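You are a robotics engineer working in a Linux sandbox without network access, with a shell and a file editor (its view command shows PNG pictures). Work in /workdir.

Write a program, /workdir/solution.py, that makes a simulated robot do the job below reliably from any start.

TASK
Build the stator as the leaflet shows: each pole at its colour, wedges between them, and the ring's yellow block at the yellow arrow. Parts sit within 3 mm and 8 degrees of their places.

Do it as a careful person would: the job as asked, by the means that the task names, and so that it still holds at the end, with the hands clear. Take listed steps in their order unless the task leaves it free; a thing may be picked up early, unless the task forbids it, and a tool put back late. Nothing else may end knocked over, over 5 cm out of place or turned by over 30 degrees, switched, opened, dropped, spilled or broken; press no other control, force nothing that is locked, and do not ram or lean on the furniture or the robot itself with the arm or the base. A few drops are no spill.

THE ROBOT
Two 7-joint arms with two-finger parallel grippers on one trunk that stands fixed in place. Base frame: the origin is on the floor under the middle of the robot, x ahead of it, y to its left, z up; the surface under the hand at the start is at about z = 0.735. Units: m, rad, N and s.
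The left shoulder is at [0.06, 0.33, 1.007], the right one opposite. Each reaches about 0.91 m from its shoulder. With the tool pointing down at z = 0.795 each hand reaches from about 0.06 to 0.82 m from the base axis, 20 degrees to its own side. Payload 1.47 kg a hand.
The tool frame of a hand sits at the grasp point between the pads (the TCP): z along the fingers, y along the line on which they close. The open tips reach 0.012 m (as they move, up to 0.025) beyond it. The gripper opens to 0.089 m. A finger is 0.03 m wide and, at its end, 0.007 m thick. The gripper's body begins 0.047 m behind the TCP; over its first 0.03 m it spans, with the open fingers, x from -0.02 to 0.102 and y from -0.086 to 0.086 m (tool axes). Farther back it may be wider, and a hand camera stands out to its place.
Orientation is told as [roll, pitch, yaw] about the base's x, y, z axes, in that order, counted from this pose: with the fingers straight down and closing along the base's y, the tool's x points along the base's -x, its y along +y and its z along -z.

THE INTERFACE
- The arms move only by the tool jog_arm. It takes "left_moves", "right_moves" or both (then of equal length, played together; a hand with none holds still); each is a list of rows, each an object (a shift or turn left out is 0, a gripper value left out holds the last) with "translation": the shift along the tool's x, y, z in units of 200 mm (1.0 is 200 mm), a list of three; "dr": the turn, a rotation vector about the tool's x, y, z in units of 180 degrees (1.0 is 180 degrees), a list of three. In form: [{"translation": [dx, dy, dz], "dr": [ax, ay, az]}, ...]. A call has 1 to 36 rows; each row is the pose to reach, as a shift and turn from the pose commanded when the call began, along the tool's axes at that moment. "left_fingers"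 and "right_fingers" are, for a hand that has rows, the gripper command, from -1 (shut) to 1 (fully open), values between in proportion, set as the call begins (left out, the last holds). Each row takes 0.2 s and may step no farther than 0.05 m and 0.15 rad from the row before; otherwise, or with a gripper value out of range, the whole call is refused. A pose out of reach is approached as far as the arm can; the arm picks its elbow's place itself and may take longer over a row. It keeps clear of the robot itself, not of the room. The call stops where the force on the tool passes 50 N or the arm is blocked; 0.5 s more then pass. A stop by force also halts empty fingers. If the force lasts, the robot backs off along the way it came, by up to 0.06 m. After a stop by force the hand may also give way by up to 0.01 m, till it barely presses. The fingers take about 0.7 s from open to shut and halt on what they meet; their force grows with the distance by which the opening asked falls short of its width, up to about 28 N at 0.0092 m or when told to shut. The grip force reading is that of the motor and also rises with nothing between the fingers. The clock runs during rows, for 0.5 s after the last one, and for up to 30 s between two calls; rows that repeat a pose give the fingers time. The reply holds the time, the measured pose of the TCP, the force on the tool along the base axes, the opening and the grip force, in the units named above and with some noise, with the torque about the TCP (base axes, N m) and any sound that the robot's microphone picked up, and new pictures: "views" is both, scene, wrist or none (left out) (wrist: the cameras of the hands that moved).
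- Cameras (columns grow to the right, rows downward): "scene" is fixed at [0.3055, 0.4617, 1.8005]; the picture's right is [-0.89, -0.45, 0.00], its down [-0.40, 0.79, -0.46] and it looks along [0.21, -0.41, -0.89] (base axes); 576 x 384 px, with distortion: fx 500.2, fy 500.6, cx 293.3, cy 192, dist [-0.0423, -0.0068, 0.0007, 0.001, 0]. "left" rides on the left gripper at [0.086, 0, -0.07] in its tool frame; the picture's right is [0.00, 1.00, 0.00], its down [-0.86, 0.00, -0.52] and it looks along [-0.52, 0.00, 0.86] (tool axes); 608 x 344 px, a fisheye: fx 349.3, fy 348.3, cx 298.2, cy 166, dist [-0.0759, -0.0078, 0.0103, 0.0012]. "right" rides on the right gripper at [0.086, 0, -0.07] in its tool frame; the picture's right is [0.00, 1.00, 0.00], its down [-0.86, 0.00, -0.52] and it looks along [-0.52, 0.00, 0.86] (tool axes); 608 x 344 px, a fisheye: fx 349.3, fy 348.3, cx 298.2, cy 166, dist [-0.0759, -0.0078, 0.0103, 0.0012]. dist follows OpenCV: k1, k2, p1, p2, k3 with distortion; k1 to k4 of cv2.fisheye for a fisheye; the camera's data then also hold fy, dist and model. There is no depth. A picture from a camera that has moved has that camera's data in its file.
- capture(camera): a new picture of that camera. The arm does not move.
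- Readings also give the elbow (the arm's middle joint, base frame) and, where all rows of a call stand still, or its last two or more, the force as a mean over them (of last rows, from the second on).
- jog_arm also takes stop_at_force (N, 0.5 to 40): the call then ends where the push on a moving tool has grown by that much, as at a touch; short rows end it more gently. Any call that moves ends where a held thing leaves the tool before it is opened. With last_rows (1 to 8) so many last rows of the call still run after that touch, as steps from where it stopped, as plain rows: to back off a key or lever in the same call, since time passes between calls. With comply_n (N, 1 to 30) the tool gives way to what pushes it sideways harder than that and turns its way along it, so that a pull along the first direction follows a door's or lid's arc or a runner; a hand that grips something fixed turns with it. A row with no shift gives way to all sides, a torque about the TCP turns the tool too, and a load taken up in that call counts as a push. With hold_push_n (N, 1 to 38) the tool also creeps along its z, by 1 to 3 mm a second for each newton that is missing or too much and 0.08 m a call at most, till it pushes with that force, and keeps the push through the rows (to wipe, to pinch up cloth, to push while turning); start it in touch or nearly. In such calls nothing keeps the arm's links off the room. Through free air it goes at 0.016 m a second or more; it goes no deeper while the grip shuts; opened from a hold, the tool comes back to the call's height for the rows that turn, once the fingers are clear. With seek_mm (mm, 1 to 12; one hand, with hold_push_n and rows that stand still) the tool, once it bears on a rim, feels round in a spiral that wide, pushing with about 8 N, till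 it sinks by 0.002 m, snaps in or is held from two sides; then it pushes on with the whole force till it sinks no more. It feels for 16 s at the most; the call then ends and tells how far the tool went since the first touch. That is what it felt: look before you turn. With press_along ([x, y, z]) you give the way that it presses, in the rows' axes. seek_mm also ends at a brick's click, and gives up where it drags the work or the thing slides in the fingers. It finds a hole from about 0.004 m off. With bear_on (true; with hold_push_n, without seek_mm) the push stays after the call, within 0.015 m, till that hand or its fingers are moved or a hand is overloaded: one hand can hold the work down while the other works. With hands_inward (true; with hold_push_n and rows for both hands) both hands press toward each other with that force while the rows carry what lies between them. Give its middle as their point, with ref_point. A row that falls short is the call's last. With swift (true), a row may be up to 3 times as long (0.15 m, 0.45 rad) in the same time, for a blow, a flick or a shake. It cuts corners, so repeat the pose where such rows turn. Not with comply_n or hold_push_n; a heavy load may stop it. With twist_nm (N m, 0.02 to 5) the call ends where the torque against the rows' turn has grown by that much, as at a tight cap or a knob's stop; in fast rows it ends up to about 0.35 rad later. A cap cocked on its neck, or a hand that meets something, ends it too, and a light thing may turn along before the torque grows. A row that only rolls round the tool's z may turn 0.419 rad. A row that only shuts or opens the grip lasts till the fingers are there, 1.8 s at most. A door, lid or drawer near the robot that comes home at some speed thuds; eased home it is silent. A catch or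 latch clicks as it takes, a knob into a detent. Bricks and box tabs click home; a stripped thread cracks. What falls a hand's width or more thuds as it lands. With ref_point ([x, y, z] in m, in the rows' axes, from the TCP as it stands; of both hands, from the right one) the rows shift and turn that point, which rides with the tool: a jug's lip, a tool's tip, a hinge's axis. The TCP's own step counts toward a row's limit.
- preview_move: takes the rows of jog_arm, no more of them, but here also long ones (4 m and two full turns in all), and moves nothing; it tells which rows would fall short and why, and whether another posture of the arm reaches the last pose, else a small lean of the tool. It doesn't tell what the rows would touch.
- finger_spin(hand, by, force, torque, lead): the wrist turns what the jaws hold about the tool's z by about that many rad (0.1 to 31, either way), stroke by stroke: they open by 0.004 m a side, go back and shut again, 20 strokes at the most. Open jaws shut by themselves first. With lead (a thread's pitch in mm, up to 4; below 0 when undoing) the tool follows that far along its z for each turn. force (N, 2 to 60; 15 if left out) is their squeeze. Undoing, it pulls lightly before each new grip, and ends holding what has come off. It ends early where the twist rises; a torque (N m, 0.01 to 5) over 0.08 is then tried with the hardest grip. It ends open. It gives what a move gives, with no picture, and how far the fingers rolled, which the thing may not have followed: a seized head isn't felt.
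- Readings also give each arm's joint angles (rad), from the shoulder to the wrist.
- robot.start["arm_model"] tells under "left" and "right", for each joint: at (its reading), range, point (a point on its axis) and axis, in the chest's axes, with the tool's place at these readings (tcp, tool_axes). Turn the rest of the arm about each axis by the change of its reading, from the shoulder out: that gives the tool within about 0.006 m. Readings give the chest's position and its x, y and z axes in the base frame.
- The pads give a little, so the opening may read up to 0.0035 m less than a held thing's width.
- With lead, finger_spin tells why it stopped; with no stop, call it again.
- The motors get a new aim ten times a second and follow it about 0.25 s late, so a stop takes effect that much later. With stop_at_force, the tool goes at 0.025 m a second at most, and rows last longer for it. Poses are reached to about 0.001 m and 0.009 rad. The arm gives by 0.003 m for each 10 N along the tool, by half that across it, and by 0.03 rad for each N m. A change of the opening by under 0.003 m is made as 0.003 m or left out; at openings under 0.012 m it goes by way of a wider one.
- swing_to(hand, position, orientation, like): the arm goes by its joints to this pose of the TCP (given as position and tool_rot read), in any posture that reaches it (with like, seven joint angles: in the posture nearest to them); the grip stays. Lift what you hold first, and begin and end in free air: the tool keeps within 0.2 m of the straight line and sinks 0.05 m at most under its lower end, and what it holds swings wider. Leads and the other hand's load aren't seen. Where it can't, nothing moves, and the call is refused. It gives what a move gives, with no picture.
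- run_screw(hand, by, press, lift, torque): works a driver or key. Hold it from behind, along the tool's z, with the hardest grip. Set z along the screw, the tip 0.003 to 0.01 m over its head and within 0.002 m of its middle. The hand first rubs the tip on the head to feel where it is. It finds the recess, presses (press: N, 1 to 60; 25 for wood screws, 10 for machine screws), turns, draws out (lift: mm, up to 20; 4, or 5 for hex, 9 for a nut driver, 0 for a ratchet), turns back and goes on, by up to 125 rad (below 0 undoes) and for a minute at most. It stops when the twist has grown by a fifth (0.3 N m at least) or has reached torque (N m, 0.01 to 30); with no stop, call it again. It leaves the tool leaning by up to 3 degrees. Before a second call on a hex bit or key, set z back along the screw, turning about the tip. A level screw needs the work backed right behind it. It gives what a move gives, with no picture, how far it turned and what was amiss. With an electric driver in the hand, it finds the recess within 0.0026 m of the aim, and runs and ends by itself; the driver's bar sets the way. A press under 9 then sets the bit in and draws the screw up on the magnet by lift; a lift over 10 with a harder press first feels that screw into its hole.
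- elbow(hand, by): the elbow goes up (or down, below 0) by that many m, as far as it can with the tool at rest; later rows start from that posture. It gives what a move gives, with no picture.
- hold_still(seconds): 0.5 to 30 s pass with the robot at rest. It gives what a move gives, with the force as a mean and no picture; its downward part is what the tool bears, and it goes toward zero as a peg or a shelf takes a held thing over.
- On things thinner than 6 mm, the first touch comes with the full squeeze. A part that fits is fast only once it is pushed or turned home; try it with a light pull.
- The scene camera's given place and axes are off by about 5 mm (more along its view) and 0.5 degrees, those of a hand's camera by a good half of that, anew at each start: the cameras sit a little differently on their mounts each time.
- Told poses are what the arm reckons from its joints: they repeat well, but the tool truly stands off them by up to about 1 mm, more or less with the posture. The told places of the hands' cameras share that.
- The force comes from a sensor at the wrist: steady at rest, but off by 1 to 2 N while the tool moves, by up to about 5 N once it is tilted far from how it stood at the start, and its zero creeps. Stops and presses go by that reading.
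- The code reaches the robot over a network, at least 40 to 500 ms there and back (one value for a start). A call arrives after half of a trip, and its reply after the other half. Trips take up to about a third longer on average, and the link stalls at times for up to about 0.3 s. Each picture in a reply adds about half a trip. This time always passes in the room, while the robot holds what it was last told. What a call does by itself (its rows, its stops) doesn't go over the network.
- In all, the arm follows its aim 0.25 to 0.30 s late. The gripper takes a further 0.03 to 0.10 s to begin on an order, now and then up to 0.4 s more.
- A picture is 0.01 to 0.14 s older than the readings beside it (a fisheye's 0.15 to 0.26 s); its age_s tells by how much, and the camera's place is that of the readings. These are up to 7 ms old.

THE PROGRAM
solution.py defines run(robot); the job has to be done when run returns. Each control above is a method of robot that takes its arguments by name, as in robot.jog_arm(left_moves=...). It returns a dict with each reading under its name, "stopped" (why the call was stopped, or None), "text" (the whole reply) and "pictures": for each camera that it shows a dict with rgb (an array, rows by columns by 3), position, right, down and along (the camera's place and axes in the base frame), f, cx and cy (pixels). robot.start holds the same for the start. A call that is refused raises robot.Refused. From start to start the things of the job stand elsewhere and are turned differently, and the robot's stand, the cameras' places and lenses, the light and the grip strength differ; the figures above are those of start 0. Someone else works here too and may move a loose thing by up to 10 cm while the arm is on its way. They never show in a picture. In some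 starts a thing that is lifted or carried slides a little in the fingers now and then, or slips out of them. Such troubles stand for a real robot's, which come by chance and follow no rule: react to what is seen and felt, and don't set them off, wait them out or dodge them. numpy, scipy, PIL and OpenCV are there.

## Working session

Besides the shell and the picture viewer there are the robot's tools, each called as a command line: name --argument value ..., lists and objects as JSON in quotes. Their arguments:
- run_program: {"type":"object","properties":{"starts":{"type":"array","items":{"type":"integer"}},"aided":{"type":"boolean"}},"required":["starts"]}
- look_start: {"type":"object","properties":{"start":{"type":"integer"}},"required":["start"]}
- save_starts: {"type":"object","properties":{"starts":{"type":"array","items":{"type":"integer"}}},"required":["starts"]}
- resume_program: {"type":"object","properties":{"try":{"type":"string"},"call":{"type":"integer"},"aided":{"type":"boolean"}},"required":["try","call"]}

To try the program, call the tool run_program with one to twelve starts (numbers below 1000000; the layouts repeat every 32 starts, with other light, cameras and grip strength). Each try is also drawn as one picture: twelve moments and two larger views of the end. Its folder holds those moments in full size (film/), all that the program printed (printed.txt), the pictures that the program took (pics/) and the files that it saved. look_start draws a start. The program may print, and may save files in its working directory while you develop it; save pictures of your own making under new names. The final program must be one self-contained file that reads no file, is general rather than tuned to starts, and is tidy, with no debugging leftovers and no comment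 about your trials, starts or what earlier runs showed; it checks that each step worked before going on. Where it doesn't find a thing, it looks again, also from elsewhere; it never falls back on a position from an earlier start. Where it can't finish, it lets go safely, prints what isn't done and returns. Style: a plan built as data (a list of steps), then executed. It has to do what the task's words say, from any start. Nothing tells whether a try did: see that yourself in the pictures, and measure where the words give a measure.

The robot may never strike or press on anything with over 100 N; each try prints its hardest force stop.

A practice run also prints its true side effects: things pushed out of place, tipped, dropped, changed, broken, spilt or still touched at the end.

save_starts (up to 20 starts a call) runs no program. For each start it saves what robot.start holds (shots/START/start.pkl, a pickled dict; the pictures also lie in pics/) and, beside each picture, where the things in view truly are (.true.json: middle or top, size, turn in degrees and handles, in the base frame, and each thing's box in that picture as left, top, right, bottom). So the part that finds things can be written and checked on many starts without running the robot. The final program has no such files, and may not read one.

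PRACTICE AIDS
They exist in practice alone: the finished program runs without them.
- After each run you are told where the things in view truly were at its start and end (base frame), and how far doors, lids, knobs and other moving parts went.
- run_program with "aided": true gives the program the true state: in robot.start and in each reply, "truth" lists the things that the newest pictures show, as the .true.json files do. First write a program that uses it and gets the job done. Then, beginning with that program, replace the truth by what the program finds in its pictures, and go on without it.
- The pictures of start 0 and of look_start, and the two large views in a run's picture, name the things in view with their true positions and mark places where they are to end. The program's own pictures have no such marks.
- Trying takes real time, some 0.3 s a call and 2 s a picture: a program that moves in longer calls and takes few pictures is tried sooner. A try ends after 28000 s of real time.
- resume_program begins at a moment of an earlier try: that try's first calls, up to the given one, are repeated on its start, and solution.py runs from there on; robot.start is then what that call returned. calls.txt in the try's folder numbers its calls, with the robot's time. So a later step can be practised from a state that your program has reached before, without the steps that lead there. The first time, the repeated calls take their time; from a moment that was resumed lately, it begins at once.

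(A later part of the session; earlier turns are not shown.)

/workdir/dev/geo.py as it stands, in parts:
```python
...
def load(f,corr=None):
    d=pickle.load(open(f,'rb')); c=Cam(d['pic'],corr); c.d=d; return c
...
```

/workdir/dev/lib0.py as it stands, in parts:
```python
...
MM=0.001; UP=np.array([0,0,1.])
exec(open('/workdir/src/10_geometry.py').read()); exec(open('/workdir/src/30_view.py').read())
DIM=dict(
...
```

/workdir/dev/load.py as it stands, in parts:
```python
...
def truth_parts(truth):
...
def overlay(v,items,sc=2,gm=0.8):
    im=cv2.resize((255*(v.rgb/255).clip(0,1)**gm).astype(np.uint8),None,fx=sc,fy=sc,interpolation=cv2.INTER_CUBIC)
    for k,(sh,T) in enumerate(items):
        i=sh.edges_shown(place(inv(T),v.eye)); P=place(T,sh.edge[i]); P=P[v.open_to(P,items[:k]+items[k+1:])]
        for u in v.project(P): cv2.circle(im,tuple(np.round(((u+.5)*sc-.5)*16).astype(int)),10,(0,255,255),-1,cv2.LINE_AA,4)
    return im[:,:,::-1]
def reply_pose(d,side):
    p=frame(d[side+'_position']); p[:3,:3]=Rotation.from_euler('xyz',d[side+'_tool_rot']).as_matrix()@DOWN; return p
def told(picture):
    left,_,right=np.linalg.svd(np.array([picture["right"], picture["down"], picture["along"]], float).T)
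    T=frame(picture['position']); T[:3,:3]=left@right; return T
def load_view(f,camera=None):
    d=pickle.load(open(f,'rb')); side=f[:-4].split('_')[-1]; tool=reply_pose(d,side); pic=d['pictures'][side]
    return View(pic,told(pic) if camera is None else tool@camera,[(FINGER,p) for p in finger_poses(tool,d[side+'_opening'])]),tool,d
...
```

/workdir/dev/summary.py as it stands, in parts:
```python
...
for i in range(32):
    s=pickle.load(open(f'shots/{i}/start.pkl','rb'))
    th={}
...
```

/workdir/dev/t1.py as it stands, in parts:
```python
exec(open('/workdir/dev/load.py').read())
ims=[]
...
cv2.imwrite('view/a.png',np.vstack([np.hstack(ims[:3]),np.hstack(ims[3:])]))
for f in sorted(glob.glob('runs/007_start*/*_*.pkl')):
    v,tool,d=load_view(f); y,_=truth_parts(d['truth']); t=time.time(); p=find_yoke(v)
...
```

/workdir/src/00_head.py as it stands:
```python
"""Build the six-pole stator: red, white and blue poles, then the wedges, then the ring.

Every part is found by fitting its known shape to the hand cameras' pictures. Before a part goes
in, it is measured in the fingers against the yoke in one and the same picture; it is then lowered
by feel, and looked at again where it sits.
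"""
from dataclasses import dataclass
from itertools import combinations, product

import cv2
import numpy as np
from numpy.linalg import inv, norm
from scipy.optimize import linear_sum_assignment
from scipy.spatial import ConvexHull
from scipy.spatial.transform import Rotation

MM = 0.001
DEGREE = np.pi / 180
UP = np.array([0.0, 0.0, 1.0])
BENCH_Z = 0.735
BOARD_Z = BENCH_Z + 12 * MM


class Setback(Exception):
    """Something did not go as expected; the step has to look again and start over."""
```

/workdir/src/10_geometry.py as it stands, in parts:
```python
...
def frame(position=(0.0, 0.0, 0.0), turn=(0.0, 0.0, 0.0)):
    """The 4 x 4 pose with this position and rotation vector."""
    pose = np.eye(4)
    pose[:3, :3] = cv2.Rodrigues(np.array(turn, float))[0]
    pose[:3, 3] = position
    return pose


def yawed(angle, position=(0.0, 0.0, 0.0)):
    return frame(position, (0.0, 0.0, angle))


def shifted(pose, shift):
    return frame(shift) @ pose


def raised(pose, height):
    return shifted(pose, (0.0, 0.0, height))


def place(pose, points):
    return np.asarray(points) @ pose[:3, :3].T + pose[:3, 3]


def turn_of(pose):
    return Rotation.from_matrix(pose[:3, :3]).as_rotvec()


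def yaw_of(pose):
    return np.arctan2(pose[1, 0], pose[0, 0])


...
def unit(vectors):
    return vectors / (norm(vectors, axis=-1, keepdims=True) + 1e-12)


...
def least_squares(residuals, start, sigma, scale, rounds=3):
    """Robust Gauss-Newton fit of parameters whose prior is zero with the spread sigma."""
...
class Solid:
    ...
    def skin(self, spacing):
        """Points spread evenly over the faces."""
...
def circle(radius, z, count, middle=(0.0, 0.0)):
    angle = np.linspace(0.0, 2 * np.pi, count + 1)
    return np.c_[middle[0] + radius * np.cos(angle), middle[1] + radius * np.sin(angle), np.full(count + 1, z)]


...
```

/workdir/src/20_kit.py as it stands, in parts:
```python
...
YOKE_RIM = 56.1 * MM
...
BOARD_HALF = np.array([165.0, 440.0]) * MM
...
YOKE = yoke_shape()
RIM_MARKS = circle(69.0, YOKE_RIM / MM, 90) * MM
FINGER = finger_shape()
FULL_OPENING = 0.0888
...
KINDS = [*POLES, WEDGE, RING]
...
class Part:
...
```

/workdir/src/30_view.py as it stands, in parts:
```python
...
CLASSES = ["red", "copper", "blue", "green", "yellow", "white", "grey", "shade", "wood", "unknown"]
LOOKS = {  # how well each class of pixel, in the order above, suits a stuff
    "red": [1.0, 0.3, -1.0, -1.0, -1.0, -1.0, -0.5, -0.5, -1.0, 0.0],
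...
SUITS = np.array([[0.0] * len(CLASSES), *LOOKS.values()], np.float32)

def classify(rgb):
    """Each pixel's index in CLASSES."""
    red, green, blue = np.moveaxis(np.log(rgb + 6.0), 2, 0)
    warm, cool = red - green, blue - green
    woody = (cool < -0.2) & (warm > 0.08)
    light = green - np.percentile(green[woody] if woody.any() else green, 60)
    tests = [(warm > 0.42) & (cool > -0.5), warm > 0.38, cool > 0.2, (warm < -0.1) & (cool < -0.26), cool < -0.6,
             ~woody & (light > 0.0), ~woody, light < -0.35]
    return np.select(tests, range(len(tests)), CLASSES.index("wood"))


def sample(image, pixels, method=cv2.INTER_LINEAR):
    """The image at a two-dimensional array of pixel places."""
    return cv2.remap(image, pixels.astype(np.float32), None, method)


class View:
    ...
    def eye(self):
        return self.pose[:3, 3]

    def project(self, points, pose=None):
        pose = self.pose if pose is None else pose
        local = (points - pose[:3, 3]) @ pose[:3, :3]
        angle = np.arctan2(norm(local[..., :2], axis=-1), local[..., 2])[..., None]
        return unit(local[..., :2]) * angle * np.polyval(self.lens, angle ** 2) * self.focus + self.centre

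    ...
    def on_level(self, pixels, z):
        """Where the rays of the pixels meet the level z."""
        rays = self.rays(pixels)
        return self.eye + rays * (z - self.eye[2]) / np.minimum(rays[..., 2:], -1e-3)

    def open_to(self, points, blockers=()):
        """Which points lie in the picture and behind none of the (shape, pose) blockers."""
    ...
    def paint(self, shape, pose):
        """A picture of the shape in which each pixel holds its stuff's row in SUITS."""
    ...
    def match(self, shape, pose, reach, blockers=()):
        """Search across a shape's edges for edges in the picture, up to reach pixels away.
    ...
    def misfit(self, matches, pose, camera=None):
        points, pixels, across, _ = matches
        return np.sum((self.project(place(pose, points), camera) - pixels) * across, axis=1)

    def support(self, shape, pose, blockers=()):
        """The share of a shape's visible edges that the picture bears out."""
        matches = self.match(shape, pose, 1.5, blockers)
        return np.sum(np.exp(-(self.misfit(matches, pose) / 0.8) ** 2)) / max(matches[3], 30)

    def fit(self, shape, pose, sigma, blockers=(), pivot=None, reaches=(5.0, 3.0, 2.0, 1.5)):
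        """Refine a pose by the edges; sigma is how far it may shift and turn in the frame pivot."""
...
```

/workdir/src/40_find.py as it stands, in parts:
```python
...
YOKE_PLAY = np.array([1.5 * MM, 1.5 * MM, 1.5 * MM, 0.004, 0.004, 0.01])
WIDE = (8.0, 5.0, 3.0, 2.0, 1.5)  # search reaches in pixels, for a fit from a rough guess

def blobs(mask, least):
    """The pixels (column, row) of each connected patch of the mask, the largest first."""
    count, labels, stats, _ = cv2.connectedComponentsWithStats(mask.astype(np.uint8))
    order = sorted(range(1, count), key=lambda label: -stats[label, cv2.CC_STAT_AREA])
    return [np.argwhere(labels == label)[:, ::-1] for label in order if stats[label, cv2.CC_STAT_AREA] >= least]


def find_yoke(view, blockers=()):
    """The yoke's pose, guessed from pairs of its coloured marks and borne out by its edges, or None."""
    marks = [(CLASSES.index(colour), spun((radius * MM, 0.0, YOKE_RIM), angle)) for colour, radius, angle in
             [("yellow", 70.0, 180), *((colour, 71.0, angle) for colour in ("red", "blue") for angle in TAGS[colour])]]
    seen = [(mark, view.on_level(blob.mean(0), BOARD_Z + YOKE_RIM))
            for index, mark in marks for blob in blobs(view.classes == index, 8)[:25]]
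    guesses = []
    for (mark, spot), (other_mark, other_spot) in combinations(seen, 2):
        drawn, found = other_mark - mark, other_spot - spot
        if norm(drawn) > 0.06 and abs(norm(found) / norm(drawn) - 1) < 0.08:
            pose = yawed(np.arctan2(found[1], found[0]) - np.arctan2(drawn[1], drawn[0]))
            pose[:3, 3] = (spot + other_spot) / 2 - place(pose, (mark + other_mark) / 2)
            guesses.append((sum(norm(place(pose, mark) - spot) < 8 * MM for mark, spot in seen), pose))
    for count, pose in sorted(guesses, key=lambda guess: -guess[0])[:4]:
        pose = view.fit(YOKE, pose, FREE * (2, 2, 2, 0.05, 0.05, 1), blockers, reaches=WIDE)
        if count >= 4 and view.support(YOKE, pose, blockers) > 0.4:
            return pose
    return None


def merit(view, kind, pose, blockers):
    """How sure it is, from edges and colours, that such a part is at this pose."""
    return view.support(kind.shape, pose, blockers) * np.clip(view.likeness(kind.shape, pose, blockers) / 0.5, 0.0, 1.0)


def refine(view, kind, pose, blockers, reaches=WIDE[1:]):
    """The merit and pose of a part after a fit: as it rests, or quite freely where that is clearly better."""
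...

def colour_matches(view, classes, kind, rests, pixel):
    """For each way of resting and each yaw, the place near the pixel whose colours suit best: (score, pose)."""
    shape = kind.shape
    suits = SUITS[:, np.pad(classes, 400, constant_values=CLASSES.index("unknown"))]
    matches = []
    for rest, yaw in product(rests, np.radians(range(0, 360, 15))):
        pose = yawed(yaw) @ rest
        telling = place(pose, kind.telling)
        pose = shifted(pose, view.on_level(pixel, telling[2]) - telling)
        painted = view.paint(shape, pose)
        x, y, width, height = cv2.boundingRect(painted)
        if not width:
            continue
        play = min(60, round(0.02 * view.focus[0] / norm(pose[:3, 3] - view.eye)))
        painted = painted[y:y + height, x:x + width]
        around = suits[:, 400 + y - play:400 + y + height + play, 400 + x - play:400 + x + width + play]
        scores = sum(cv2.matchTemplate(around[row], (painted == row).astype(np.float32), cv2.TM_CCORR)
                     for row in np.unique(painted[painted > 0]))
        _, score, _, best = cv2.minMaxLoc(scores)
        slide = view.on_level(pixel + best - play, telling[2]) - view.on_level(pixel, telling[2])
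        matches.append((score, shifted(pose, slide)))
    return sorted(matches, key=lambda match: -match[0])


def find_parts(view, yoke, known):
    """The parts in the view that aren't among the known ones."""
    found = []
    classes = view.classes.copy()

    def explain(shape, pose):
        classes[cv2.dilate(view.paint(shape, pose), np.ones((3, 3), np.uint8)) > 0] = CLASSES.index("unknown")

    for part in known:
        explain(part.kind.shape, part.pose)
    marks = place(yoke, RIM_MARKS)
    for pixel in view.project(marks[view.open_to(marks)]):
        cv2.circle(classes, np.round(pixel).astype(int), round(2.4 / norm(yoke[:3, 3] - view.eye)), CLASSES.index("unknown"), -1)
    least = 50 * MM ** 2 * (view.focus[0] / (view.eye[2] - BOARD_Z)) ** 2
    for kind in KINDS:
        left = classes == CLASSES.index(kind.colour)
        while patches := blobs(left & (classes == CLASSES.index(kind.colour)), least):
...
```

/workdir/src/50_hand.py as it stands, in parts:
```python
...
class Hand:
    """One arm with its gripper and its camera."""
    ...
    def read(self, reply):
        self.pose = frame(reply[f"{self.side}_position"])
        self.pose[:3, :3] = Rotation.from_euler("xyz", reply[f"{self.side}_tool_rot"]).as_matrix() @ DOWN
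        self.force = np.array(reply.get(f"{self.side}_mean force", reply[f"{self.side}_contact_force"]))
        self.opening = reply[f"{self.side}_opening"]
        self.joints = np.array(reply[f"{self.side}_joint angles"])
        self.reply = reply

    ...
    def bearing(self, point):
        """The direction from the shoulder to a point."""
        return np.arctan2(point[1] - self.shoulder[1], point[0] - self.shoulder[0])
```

View /workdir/view/a.png

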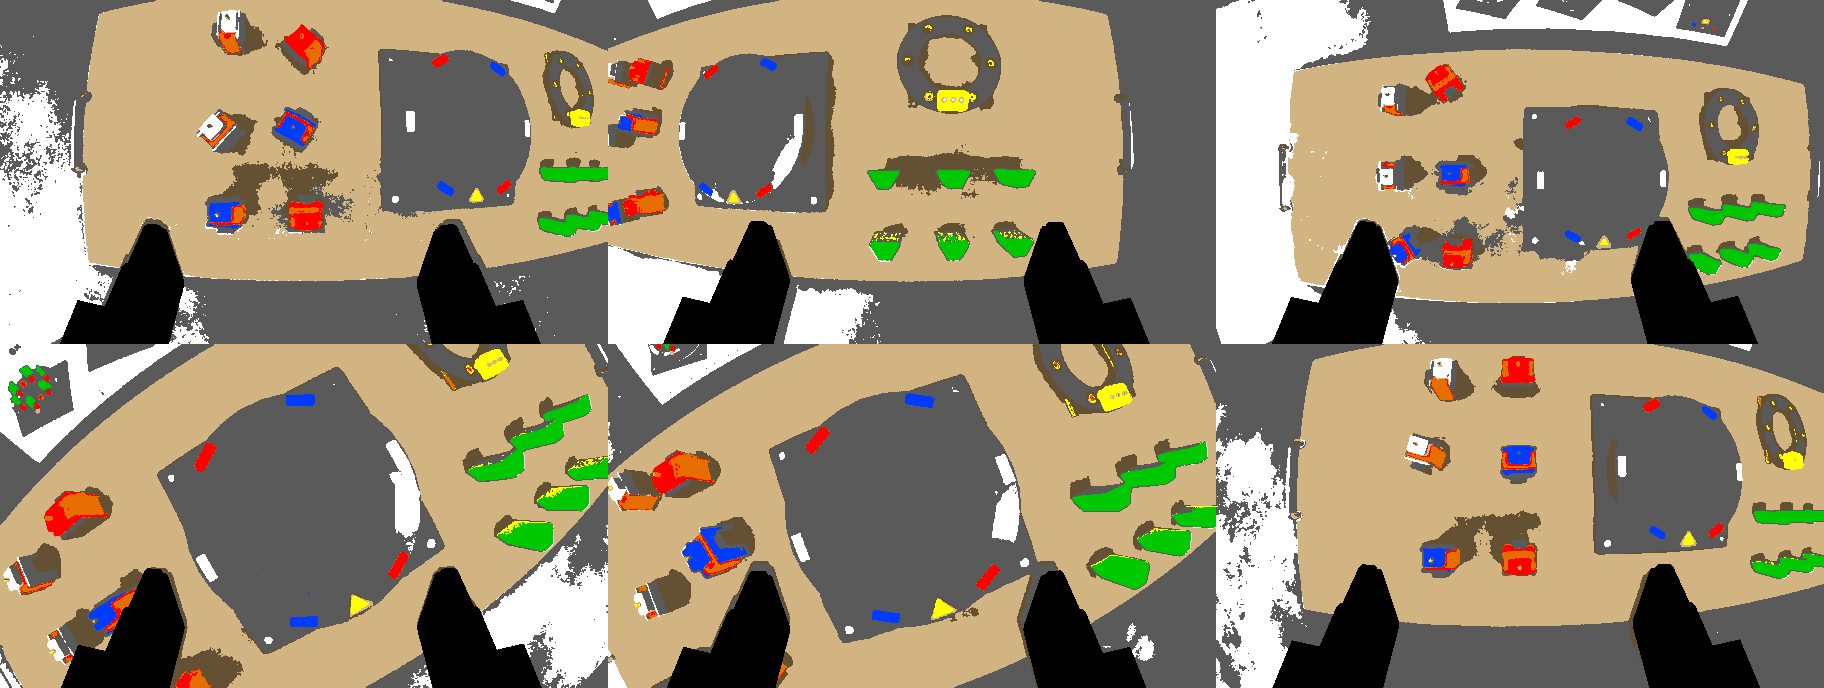

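```bash
cd /workdir; python3 - <<'P'
s=open('src/30_view.py').read()
a=s.index('def classify'); b=s.index('def sample')
s=s[:a]+'''def classify(rgb):
    """Each pixel's index in CLASSES; the wooden board serves to balance colour and brightness."""
    red, green, blue = np.moveaxis(np.log(rgb + 6.0), 2, 0)
    channels = np.array([red - green, blue - green, green])
    wood = np.array([0.19, -0.33, 4.9])
    board = np.all(abs(channels - wood[:, None, None]) < np.array([0.12, 0.16, 0.7])[:, None, None], axis=0)
    level = np.median(channels[:, board], axis=1) if board.mean() > 0.03 else wood
    warm, cool, light = channels + (wood * (1, 1, 0) - level)[:, None, None]
    woody = (cool < -0.16) & (warm > 0.06)
    tests = [(warm > 0.42) & (cool > -0.5), warm > 0.38, cool > 0.2, (warm < -0.04) & (cool < -0.28),
             (warm > 0.12) & (cool < -0.6), ~woody & (light > 0.0), ~woody, light < -0.35]
    return np.select(tests, range(len(tests)), CLASSES.index("wood"))


'''+s[b:]
open('src/30_view.py','w').write(s)
s=open('src/40_find.py').read()
s=s.replace('count >= 4','count >= 3')
s=s.replace('''def merit(''','''def calibrate(views, yokes, camera):
    """The camera's true place in the tool frame, and the yoke's pose, from views of the yoke and the fingers.

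    camera is the place that the views were given, yokes are the poses at which each view shows the yoke.
    """
    tools = [view.pose @ inv(camera) for view in views]
    found = [view.match(YOKE, yoke, 1.5) for view, yoke in zip(views, yokes)]
    start = yawed(yaw_of(yokes[0]), (*yokes[0][:2, 3], BOARD_Z))
    sigma = np.r_[[6 * MM] * 3, [0.01] * 3, 0.02, 0.02, 1 * MM, 0.002, 0.002, 0.05,
                  np.tile([0.4 * MM] * 3 + [0.0015] * 3, len(views))]

    def poses(x):
        mount, yoke, *slips = [frame(change[:3], change[3:]) for change in x.reshape(-1, 6)]
        return camera @ mount, start @ yoke, slips

    def residuals(x):
        mounted, yoke, slips = poses(x)
        errors = [view.misfit(matches, yoke, tool @ slip @ mounted)
                  for view, matches, tool, slip in zip(views, found, tools, slips)]
        return np.concatenate(errors + [view.misfit(matches, pose, tool @ mounted) for view, tool, pose, matches in fingers])

    fingers = []
    x = np.zeros(len(sigma))
    for scale in (20.0, 5.0, 1.0):
        x = least_squares(residuals, x, sigma, scale)
    for reach in (4.0, 2.5, 1.5):
        for view, tool in zip(views, tools):
            view.pose = tool @ poses(x)[0]
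        blind = [(view, tool, copy(view)) for view, tool in zip(views, tools)]
        fingers = []
        for view, tool, bare in blind:
            bare.blockers = []
            fingers += [(view, tool, pose, bare.match(shape, pose, reach)) for shape, pose in view.blockers]
        x = least_squares(residuals, x, sigma, 0.6 * reach)
    return poses(x)[:2]


def merit(''')
open('src/40_find.py','w').write(s)
s=open('/workdir/src/00_head.py').read()
s=s.replace("from dataclasses import dataclass\n","from copy import copy\nfrom dataclasses import dataclass\n")
open('/workdir/src/00_head.py','w').write(s)
P
cat > dev/t2.py <<'P'
exec(open('/workdir/dev/load.py').read())
np.set_printoptions(precision=2,suppress=True,linewidth=150)
cams={}
for run in sorted(glob.glob('runs/007_start*')):
  for side in ('left','right'):
    fs=sorted(glob.glob(f'{run}/cal*_{side}.pkl'))
    if len(fs)<3: continue
    st=pickle.load(open('shots/'+run.split('start')[1]+'/start.pkl','rb'))
    cam=inv(reply_pose(st,side))@told(st['pictures'][side])
    L=[load_view(f,cam) for f in fs]; views=[l[0] for l in L]
    t=time.time(); yokes=[find_yoke(v) for v in views]
    c,y=calibrate(views,yokes,cam); ty,_=truth_parts(L[0][2]['truth'])
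    cams[run,side]=c,y
    v=copy(views[0]); v.blockers=[]
    print(run[9:],side,c[:3,3]/MM,turn_of(inv(cam)@c)*1000,'yoke',(y-ty)[:3,3]/MM,turn_of(y)*1000,np.array([v.support(*b) for b in views[0].blockers]),round(time.time()-t,1))
pickle.dump(cams,open('dev/cams.pkl','wb'))
P
python3 dev/t2.py
```

```text
start1 left [ 83.69  -1.89 -69.46] [ 2.08  0.01 -1.05] yoke [0.29 0.29 0.31] [-0.06  0.69  0.17] [0.78 0.78] 0.8
start1 right [ 87.62   0.13 -71.21] [ 7.78 -0.38  2.22] yoke [ 0.75 -1.44  0.23] [-0.73  0.67 -1.55] [0.76 0.67] 0.8
start10 left [ 85.55   0.6  -70.61] [-4.41  0.06  7.04] yoke [-0.03  0.35  0.27] [0.03 0.9  0.68] [0.83 0.8 ] 0.9
start10 right [ 84.54  -1.53 -69.53] [-5.94  0.39  0.53] yoke [0.15 0.67 0.49] [-0.05 -0.16  1.65] [0.78 0.83] 0.7
start13 left [ 84.03  -1.35 -64.43] [-3.93 -3.82 -1.12] yoke [ 0.14 -1.03  0.84] [-0.78  0.   -0.95] [0.72 0.8 ] 0.7
start13 right [ 86.29  -1.8  -71.74] [ 1.27  1.88 -0.31] yoke [-0.    0.86  0.42] [0.19 0.27 2.25] [0.66 0.75] 0.8
start16 left [ 87.87  -1.37 -71.07] [-5.51 -1.26  1.87] yoke [-0.55 -0.21 -0.18] [ 0.42  0.98 -1.02] [0.81 0.7 ] 0.8
start16 right [ 86.3   -2.5  -68.05] [-1.16 -3.46 -0.63] yoke [-0.32  1.07  0.22] [0.21 0.77 1.91] [0.73 0.74] 0.9
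start2 left [ 87.46   1.35 -70.54] [ 1.52 -0.5   3.79] yoke [-0.05  0.22 -0.21] [-0.29  1.09  0.75] [0.82 0.63] 0.7
start2 right [ 82.85  -3.48 -66.54] [4.66 2.79 0.61] yoke [0.13 0.15 0.13] [-0.33  0.34 -0.1 ] [0.78 0.75] 0.8
start3 left [ 81.72   2.04 -64.86] [-2.83  4.02  1.07] yoke [-0.25  1.    0.1 ] [0.92 1.5  0.53] [0.81 0.72] 0.8
start3 right [ 92.62  -0.82 -71.05] [-2.81  0.69  0.24] yoke [0.72 0.79 1.09] [ 1.1  -0.34  0.72] [0.82 0.87] 0.7
start4 left [ 86.07   0.68 -69.71] [-4.84  2.57 -1.2 ] yoke [-0.04  0.06  0.11] [-0.31  0.91  0.13] [0.83 0.78] 0.8
start5 left [ 90.15  -0.14 -74.33] [ 3.16  2.67 -5.5 ] yoke [ 0.25 -0.03  0.35] [-0.34  0.19  0.17] [0.79 0.81] 0.8
start5 right [ 86.71  -0.03 -73.95] [-4.18  1.45 -2.26] yoke [-0.44  0.02 -0.29] [-0.69  1.2   1.64] [0.84 0.88] 0.7
start6 left [ 85.97  -0.05 -67.1 ] [ 1.49  1.18 -2.19] yoke [0.42 0.11 0.56] [-0.26 -0.13  0.1 ] [0.89 0.84] 0.8
start7 left [ 86.36  -0.39 -73.26] [ 2.3  -5.69  4.57] yoke [-0.37  0.3  -0.17] [-0.03  1.24  1.11] [0.83 0.86] 0.8
start7 right [ 86.99   0.79 -73.93] [ 0.65  2.45 -0.17] yoke [0.05 0.21 0.15] [-0.11  0.51  0.82] [0.84 0.88] 0.7
```

```bash
cd /workdir; cat > dev/t3.py <<'P'
exec(open('/workdir/dev/load.py').read())
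import sys
np.set_printoptions(precision=1,suppress=True,linewidth=150)
cams=pickle.load(open('dev/cams.pkl','rb')); ims=[]
for (run,side),(c,y) in cams.items():
  for name in sys.argv[1:]:
    v,tool,d=load_view(f'{run}/{name}_{side}.pkl',c); _,tp=truth_parts(d['truth'])
    t=time.time(); P=find_parts(v,y,[]); t=time.time()-t
    out=[];good=0;err=[]
    for p in P:
        q=min([q for q in tp if q.kind is p.kind],key=lambda q:norm(q.middle-p.middle),default=None)
        e=(norm(q.middle-p.middle)/MM,np.degrees(norm(turn_of(inv(q.pose)@p.pose)))) if q else (99,99)
        if e[0]<5 and e[1]<12: good+=1; err.append(e); q.seat=1
        else: out.append((p.kind.name,np.round(e).tolist(),round(float(merit(v,p.kind,p.pose,[])),2)))
    miss=[q.kind.name for q in tp if q.seat is None and v.open_to(place(q.pose,q.kind.shape.corners),[(YOKE,y)]).mean()>.95]
    print(run[9:],side,name,good,np.max(err,0) if err else '',out,'miss',miss,round(t,1))
    if out or miss: ims.append(overlay(v,[(p.kind.shape,p.pose) for p in P],sc=1.5))
if ims:
    ims=(ims+[ims[0]*0]*4)[:4]; cv2.imwrite('view/a.png',np.vstack([np.hstack(ims[:2]),np.hstack(ims[2:])]))
P
python3 dev/t3.py mid
```

```text
Traceback (most recent call last):
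  File "/workdir/dev/t3.py", line 8, in <module>
    t=time.time(); P=find_parts(v,y,[]); t=time.time()-t
                     ~~~~~~~~~~^^^^^^^^
  File "/workdir/src/40_find.py", line 123, in find_parts
    cv2.circle(classes, np.round(pixel).astype(int), round(2.4 / norm(yoke[:3, 3] - view.eye)), CLASSES.index("unknown"), -1)
    ~~~~~~~~~~^^^^^^^^^^^^^^^^^^^^^^^^^^^^^^^^^^^^^^^^^^^^^^^^^^^^^^^^^^^^^^^^^^^^^^^^^^^^^^^^^^^^^^^^^^^^^^^^^^^^^^^^^^^^^^^
cv2.error: OpenCV(4.12.0) :-1: error: (-5:Bad argument) in function 'circle'
> Overload resolution failed:
>  - Layout of the output array img is incompatible with cv::Mat
>  - Expected Ptr<cv::UMat> for argument 'img'
```

```bash
cd /workdir; sed -i 's/CLASSES.index("wood"))$/CLASSES.index("wood")).astype(np.uint8)/' src/30_view.py; python3 dev/t3.py mid
```

```text
start1 left mid 10 [1.5 1.5] [('wedge', [27.0, 178.0], 0.8), ('wedge', [3.0, 162.0], 0.54)] miss [] 9.2
start1 right mid 10 [3.8 2.7] [('white pole', [321.0, 149.0], 0.44)] miss [] 12.6
start10 left mid 11 [3.4 2.2] [('wedge', [27.0, 177.0], 0.77)] miss ['wedge'] 9.0
start10 right mid 11 [1.8 2.3] [] miss [] 11.1
start13 left mid 9 [3.1 0.9] [('wedge', [6.0, 1.0], 0.82), ('wedge', [29.0, 178.0], 0.93), ('wedge', [4.0, 175.0], 0.4)] miss [] 9.8
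start13 right mid 10 [1.4 2.8] [('white pole', [320.0, 117.0], 0.44)] miss [] 10.3
start16 left mid 11 [2.3 1.3] [('wedge', [28.0, 179.0], 0.77)] miss ['wedge'] 9.9
start16 right mid 10 [1.5 2.9] [('white pole', [319.0, 116.0], 0.46)] miss [] 10.6
start2 left mid 10 [2.1 1.6] [('wedge', [29.0, 178.0], 0.77), ('wedge', [4.0, 175.0], 0.55)] miss ['wedge'] 9.8
start2 right mid 10 [1.6 2.9] [] miss [] 10.8
start3 left mid 10 [2.1 1.7] [('wedge', [28.0, 179.0], 0.84), ('wedge', [7.0, 171.0], 0.44)] miss ['wedge'] 11.3
start3 right mid 10 [2.6 1.4] [('red pole', [68.0, 117.0], 0.43)] miss ['blue pole'] 9.1
start4 left mid 11 [4.5 6.4] [('wedge', [28.0, 177.0], 0.82)] miss ['wedge'] 10.9
start5 left mid 11 [0.9 1. ] [('white pole', [447.0, 178.0], 0.42), ('white pole', [352.0, 92.0], 0.37), ('wedge', [29.0, 177.0], 0.69)] miss ['wedge'] 11.0
start5 right mid 11 [2.3 2.2] [('blue pole', [10.0, 161.0], 0.53)] miss [] 9.2
start6 left mid 10 [1.3 3.2] [('wedge', [29.0, 177.0], 0.74), ('wedge', [7.0, 0.0], 0.7)] miss ['wedge'] 9.8
start7 left mid 10 [3.1 0.9] [('wedge', [27.0, 177.0], 0.79), ('wedge', [5.0, 162.0], 0.61)] miss ['wedge'] 8.4
start7 right mid 11 [1.3 4.6] [] miss [] 8.4
```

```bash
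cd /workdir; python3 - <<'P'
s=open('src/40_find.py').read()
a=s.index('def calibrate'); b=s.index('def merit')
s=s[:a]+'''def calibrate(views, yokes, camera):
    """The camera's true pose in the tool frame and the yoke's pose, from views of the yoke and the fingers.

    camera is the pose that the views were made with, yokes are the poses at which they show the yoke.
    """
    tools = [view.pose @ inv(camera) for view in views]
    yoke_edges = [view.match(YOKE, yoke, 1.5) for view, yoke in zip(views, yokes)]
    finger_edges = []
    start = yawed(yaw_of(yokes[0]), (*yokes[0][:2, 3], BOARD_Z))
    sigma = np.r_[[6 * MM] * 3, [0.01] * 3, 0.02, 0.02, 1 * MM, 0.002, 0.002, 0.05,
                  np.tile([0.4 * MM] * 3 + [0.0015] * 3, len(views))]

    def poses(changes):
        mount, yoke, *arm_errors = [frame(change[:3], change[3:]) for change in changes.reshape(-1, 6)]
        return camera @ mount, start @ yoke, arm_errors

    def residuals(changes):
        mounted, yoke, arm_errors = poses(changes)
        return np.concatenate([*(view.misfit(edges, yoke, tool @ error @ mounted)
                                 for view, edges, tool, error in zip(views, yoke_edges, tools, arm_errors)),
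                               *(views[0].misfit(edges, pose, tools[0] @ mounted) for pose, edges in finger_edges)])

    x = np.zeros(len(sigma))
    for scale in (20.0, 5.0, 1.0):
        x = least_squares(residuals, x, sigma, scale)
    bare = copy(views[0])
    for reach in (4.0, 2.5, 1.5):
        bare.pose, bare.blockers = tools[0] @ poses(x)[0], []
        finger_edges = [(pose, bare.match(shape, pose, reach)) for shape, pose in views[0].blockers]
        x = least_squares(residuals, x, sigma, 0.6 * reach)
    return poses(x)[:2]


'''+s[b:]
a=s.index('def colour_matches')
s=s[:a]+'''def colour_matches(view, classes, kind, rests, pixel):
    """Poses near the pixel whose colours suit well, the best first: one for each way of resting and each yaw."""
    padded = np.pad(classes, 80, constant_values=UNKNOWN)
    matches = []
    for rest, yaw in product(rests, np.radians(range(0, 360, 15))):
        pose = yawed(yaw) @ rest
        telling = place(pose, kind.telling)
        anchor = view.on_level(pixel, telling[2])
        pose = shifted(pose, anchor - telling)
        painted = view.paint(kind.shape, pose)
        x, y, width, height = cv2.boundingRect(painted)
        painted = painted[y:y + height, x:x + width]
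        play = min(80, round(0.025 * view.focus[0] / norm(anchor - view.eye)))
        around = padded[80 + y - play:80 + y + height + play, 80 + x - play:80 + x + width + play]
        scores = sum(cv2.matchTemplate(SUITS[row][around], (painted == row).astype(np.float32), cv2.TM_CCORR)
                     for row in np.unique(painted[painted > 0]))
        if width and scores.max() > 0.25 * np.count_nonzero(painted):
            slide = view.on_level(pixel + cv2.minMaxLoc(scores)[3] - play, telling[2]) - anchor
            matches.append((scores.max(), shifted(pose, slide)))
    return [pose for _, pose in sorted(matches, key=lambda match: -match[0])]


def well_seen(view, part, blockers):
    """Whether the view would show most of the part, from steeply enough above."""
    points = place(part.pose, part.kind.shape.skin[::15])
    return unit(view.eye - part.middle)[2] > 0.7 and view.open_to(points, blockers).mean() > 0.75


def find_parts(view, yoke, known):
    """The well seen parts on the board that aren't among the known ones."""
    found = []
    classes = view.classes.copy()

    def explain(part):
        classes[cv2.dilate(view.paint(part.kind.shape, part.pose), np.ones((3, 3), np.uint8)) > 0] = UNKNOWN

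    for part in known:
        explain(part)
    scale = view.focus[0] / (view.eye[2] - BOARD_Z)
    seeds = classes.copy()
    rim = np.round(view.project(place(yoke, circle(69.0, YOKE_RIM / MM, 60) * MM))).astype(np.int32)
    cv2.polylines(seeds, [rim], True, UNKNOWN, round(20 * MM * scale))
    for kind in KINDS:
        while patches := blobs((seeds == classes) & (seeds == CLASSES.index(kind.colour)), 40 * (MM * scale) ** 2):
            patch = patches[0]
            pixel = patch[norm(patch - patch.mean(0), axis=1).argmin()]
            spot = view.on_level(pixel, BOARD_Z + 0.03)
            on_board = np.all(abs(place(inv(yoke), spot)[:2]) < BOARD_HALF + 0.01)
            blockers = [(YOKE, yoke), *((part.kind.shape, part.pose) for part in [*known, *found])]
            best, pose = 0.0, None
            for rests in (kind.rests[:1], kind.rests[1:]):
                if on_board and unit(view.eye - spot)[2] > 0.65 and best < 0.6:
                    guesses = colour_matches(view, classes, kind, [raised(rest, yoke[2, 3]) for rest in rests], pixel)
                    fits = [refine(view, kind, guess, blockers) for guess in guesses[:6]]
                    best, pose = max([(best, pose), *fits], key=lambda fit: fit[0])
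            if DEBUG: print(kind.name,pixel,len(patch),round(best,2))
            if best > SURE:
                found.append(Part(kind, pose))
                explain(found[-1])
            if best <= SURE or classes[pixel[1], pixel[0]] != UNKNOWN:
                seeds[patch[:, 1], patch[:, 0]] = UNKNOWN
    return [part for part in found if well_seen(view, part, [(YOKE, yoke)])]
DEBUG=0
'''
s=s.replace("WIDE = (","SURE = 0.45  # the merit from which a part counts as seen\nWIDE = (")
open('src/40_find.py','w').write(s)
s=open('src/30_view.py').read()
s=s.replace('CLASSES.index("unknown")','UNKNOWN').replace("LOOKS = {","UNKNOWN = CLASSES.index(\"unknown\")\nLOOKS = {")
open('src/30_view.py','w').write(s)
s=open('src/20_kit.py').read()
s=s.replace("RIM_MARKS = circle(69.0, YOKE_RIM / MM, 90) * MM\n","")
open('src/20_kit.py','w').write(s)
s=open('dev/t3.py').read()
s=s.replace("v.open_to(place(q.pose,q.kind.shape.corners),[(YOKE,y)]).mean()>.95","well_seen(v,q,[(YOKE,y)])").replace("err.append(e);","err.append((*e,-merit(v,p.kind,p.pose,[(o.kind.shape,o.pose) for o in P if o is not p])*10));")
open('dev/t3.py','w').write(s)
P
python3 dev/t3.py mid high cal1; python3 dev/t2.py | head -4
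```

```text
start1 left mid 8 [ 1.5  1.5 -5.9] [] miss [] 6.0
start1 left high 13 [ 1.4  2.4 -4.5] [] miss [] 9.5
start1 left cal1 4 [ 1.2  0.8 -7. ] [] miss [] 3.9
start1 right mid 7 [ 2.1  1.5 -5.6] [] miss [] 8.3
start1 right high 10 [ 3.   2.2 -4.5] [] miss ['white pole', 'white pole'] 10.7
start1 right cal1 3 [ 2.9  0.8 -6.6] [] miss [] 3.4
start10 left mid 8 [ 1.2  2.2 -6.3] [] miss [] 7.5
start10 left high 13 [ 1.2  1.5 -5.6] [] miss [] 6.7
start10 left cal1 4 [ 1.1  0.4 -7.4] [] miss ['wedge'] 4.3
start10 right mid 7 [ 1.3  0.6 -6.6] [] miss [] 6.6
start10 right high 10 [ 1.1  0.5 -4.8] [] miss ['blue pole'] 7.4
start10 right cal1 3 [ 1.4  0.3 -7.1] [] miss [] 4.8
start13 left mid 7 [ 3.1  0.9 -6.3] [] miss [] 5.3
start13 left high 12 [ 3.   2.2 -5.3] [] miss [] 11.8
start13 left cal1 5 [ 1.9  0.4 -7.2] [] miss [] 3.5
start13 right mid 7 [ 1.4  1.7 -5.6] [] miss [] 6.7
start13 right high 10 [ 1.9  3.8 -4.9] [] miss [] 7.5
start13 right cal1 3 [ 1.6  1.3 -6.4] [] miss [] 2.8
start16 left mid 8 [ 1.2  1.3 -6. ] [] miss [] 6.8
start16 left high 10 [ 3.1  8.6 -4.6] [('wedge', [16.0, 167.0], 0.51)] miss ['wedge'] 7.5
start16 left cal1 4 [ 1.   0.4 -7.1] [] miss [] 4.5
start16 right mid 7 [ 1.5  2.8 -6.2] [] miss [] 5.6
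start16 right high 11 [ 1.9  1.7 -4.6] [] miss ['white pole', 'white pole'] 8.7
start16 right cal1 3 [ 1.3  1.  -6.8] [] miss [] 3.3
start2 left mid 8 [ 1.3  1.5 -6. ] [] miss [] 5.3
start2 left high 10 [ 1.2  2.2 -5.3] [] miss ['ring'] 10.9
start2 left cal1 5 [ 0.6  1.  -6.7] [] miss [] 4.1
start2 right mid 7 [ 0.7  2.9 -5.3] [] miss [] 4.1
start2 right high 10 [ 1.3  1.7 -4.7] [] miss [] 6.3
start2 right cal1 3 [ 1.2  0.5 -6.8] [] miss [] 3.4
start3 left mid 8 [ 1.8  1.7 -6.4] [] miss [] 4.9
start3 left high 11 [ 2.4  2.4 -4.7] [] miss [] 5.3
start3 left cal1 4 [ 1.4  1.5 -8.2] [] miss [] 2.6
start3 right mid 7 [ 2.1  1.4 -7.2] [] miss [] 3.9
start3 right high 11 [ 2.8  1.3 -4.9] [] miss [] 4.4
start3 right cal1 3 [ 2.1  0.5 -7.5] [] miss [] 2.7
start4 left mid 8 [ 0.9  1.1 -6.2] [] miss [] 3.7
start4 left high 11 [ 1.1  1.5 -5.5] [] miss [] 4.7
start4 left cal1 5 [ 1.4  0.7 -7.2] [] miss [] 2.6
start5 left mid 8 [ 0.9  1.  -6.5] [] miss [] 4.7
start5 left high 9 [ 1.6  1.1 -4.8] [] miss [] 4.4
start5 left cal1 5 [ 1.3  0.8 -7.2] [] miss [] 3.0
start5 right mid 7 [ 1.1  2.1 -6.2] [] miss [] 3.4
start5 right high 10 [ 1.5  1.1 -5.4] [] miss [] 5.9
start5 right cal1 3 [ 0.9  1.1 -7.7] [] miss [] 3.4
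start6 left mid 8 [ 1.3  2.8 -6.8] [] miss [] 4.5
start6 left high 7 [ 1.9  3.8 -6.3] [('wedge', [11.0, 2.0], 0.64)] miss ['wedge'] 4.5
start6 left cal1 4 [ 1.1  1.2 -7.6] [] miss [] 1.9
start7 left mid 8 [ 1.9  0.9 -6.7] [] miss [] 4.1
start7 left high 12 [ 1.1  1.7 -5.4] [] miss [] 7.4
start7 left cal1 6 [ 0.7  0.4 -7.3] [] miss [] 2.4
start7 right mid 8 [ 1.2  4.6 -5.8] [] miss [] 3.6
start7 right high 10 [ 1.2  3.4 -4.6] [] miss [] 3.7
start7 right cal1 3 [ 0.9  0.4 -7.6] [] miss [] 1.8
start1 left [ 83.69  -1.84 -69.48] [ 2.15 -0.26 -0.72] yoke [0.31 0.29 0.32] [ 0.02  0.62 -0.16] [0.19 0.37] 0.5
start1 right [ 87.61   0.21 -71.23] [ 7.88 -0.79  2.58] yoke [ 0.74 -1.42  0.24] [-0.58  0.7  -1.9 ] [0.18 0.38] 0.5
start10 left [ 85.54   0.65 -70.61] [-4.34 -0.36  7.03] yoke [-0.01  0.38  0.26] [0.15 0.82 0.67] [0.23 0.12] 0.5
start10 right [ 84.54  -1.49 -69.51] [-5.99  0.17  0.71] yoke [0.14 0.68 0.48] [ 0.01 -0.12  1.47] [0.14 0.14] 0.5
```

```bash
cd /workdir; cat > dev/t4.py <<'P'
exec(open('/workdir/dev/load.py').read())
import sys; sys.path.insert(0,'dev'); import base
np.set_printoptions(precision=2,suppress=True,linewidth=150)
class R: start=pickle.load(open('shots/0/start.pkl','rb'))
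for side in ('left','right'):
    a=base.Arm(R,side); print(np.array(a.m['range']).T)
    sg=1 if side=='left' else -1
    for p,y,l in [((0.4,sg*.5,1.05),0,0),((0.6,sg*.1,.92),0,0),((0.7,0,.92),1,0),((0.75,0,.92),-sg*.4,0.5),((0.75,0,.92),-sg*1.2,0.5)]:
        Rm=base.rpy(0,l,y+np.pi); q,e=a.ik(np.array(p),Rm)
        T=frame(p); T[:3,:3]=Rm
        h=Hand.__new__(Hand); h.shoulder=a.sh
        print(side,q,round(e,4),np.array(h.reach(T)),round(h.bearing(np.array(p)-0.247*Rm[:,2]),2))
P
python3 dev/t4.py; grep -h swing runs/005_start0/printed.txt | head -8
```

```text
[[-3.05 -2.02 -3.05 -0.05 -3.05 -1.66 -3.05]
 [ 3.05  2.06  3.05  3.16  3.05  3.11  3.05]]
left [-0.46 -0.34  0.    2.14  0.    1.34 -0.46] 0.0 [ 0.23 -0.46] 0.46
left [ 0.4   0.43 -0.    1.61  0.    1.11  0.4 ] 0.0 [0.11 0.4 ] -0.4
left [ 0.48  1.15  0.    0.4  -0.    1.57  1.48] 0.0112 [-0.01  1.48] -0.48
left [ 0.45  0.75 -0.    1.28 -0.04  0.61  0.08] 0.0 [0.06 0.06] -0.45
left [ 0.36  0.9   0.    0.98  0.45  0.96 -1.05] 0.0 [ 0.03 -0.86] -0.33
[[-3.05 -2.02 -3.05 -0.05 -3.05 -1.66 -3.05]
 [ 3.05  2.06  3.05  3.16  3.05  3.11  3.05]]
right [-0.46 -0.34  0.    2.14  0.    1.34 -0.46] 0.0 [0.23 0.46] -0.46
right [ 0.4   0.43 -0.    1.61  0.    1.11  0.4 ] 0.0 [ 0.11 -0.4 ] 0.4
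right [ 0.48  1.15 -0.    0.4   0.    1.57 -0.52] 0.0111 [-0.01  0.52] 0.48
right [ 0.45  0.75  0.    1.28 -0.04  0.61  0.08] 0.0 [ 0.06 -0.06] 0.45
right [ 0.35  0.9  -0.    0.98  0.45  0.96 -1.05] 0.0 [0.03 0.86] 0.33
swing [ 0.4  -0.45  1.05] [-0.34 -0.4   0.    2.2   0.    1.35 -0.34] 0.0 [-0.339, -0.403, -0.002, 2.197, 0.002, 1.346, -0.344] 3.4 None [ 0.0002 -0.0003 -0.0004]
swing [0.5 0.2 1. ] [ 0.29 -0.06  0.    2.01  0.    1.19 -2.33] 0.0 [0.059, -0.054, 0.223, 2.005, 0.012, 1.192, -2.337] 9.6 None [-0.0003  0.     -0.0003]
swing [0.587 0.041 0.901] [ 0.5   0.5  -0.    1.56  0.    1.09 -2.12] 0.0 [0.48, 0.499, 0.024, 1.559, -0.01, 1.086, -2.115] 11.4 None [-0.     -0.0002 -0.0002]
swing [0.604 0.053 0.867] [ 0.47  0.57 -0.    1.55  0.    1.02 -1.63] 0.0 [0.475, 0.569, -0.005, 1.548, 0.003, 1.025, -1.623] 14.6 None [ 0.0003 -0.0003 -0.0002]
swing [0.602 0.07  0.901] [ 0.34  0.42  0.    1.74  0.45  0.91 -1.49] 0.0 [0.351, 0.415, -0.01, 1.742, 0.457, 0.906, -1.503] 17.9 None [-0.0001 -0.0007  0.0003]
swing [0.6   0.053 0.867] [ 0.47  0.55 -0.    1.57  0.    1.01 -0.57] 0.0 [0.461, 0.553, 0.016, 1.574, -0.003, 1.012, -0.574] 21.5 None [-0.0003 -0.0001 -0.0001]
swing [0.63  0.034 0.897] [ 0.48  0.85  0.    0.97 -0.01  1.48 -0.04] 0.0 [0.494, 0.853, -0.023, 0.963, 0.009, 1.484, -0.047] 24.8 None [ 0.0003  0.0002 -0.0006]
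swing [0.586 0.05  0.865] [ 0.51  0.42 -0.    1.85 -0.15  0.71  0.62] 0.0 [0.511, 0.415, 0.003, 1.847, -0.148, 0.716, 0.621] 28.4 None [-0.0004  0.0002 -0.0002]
```

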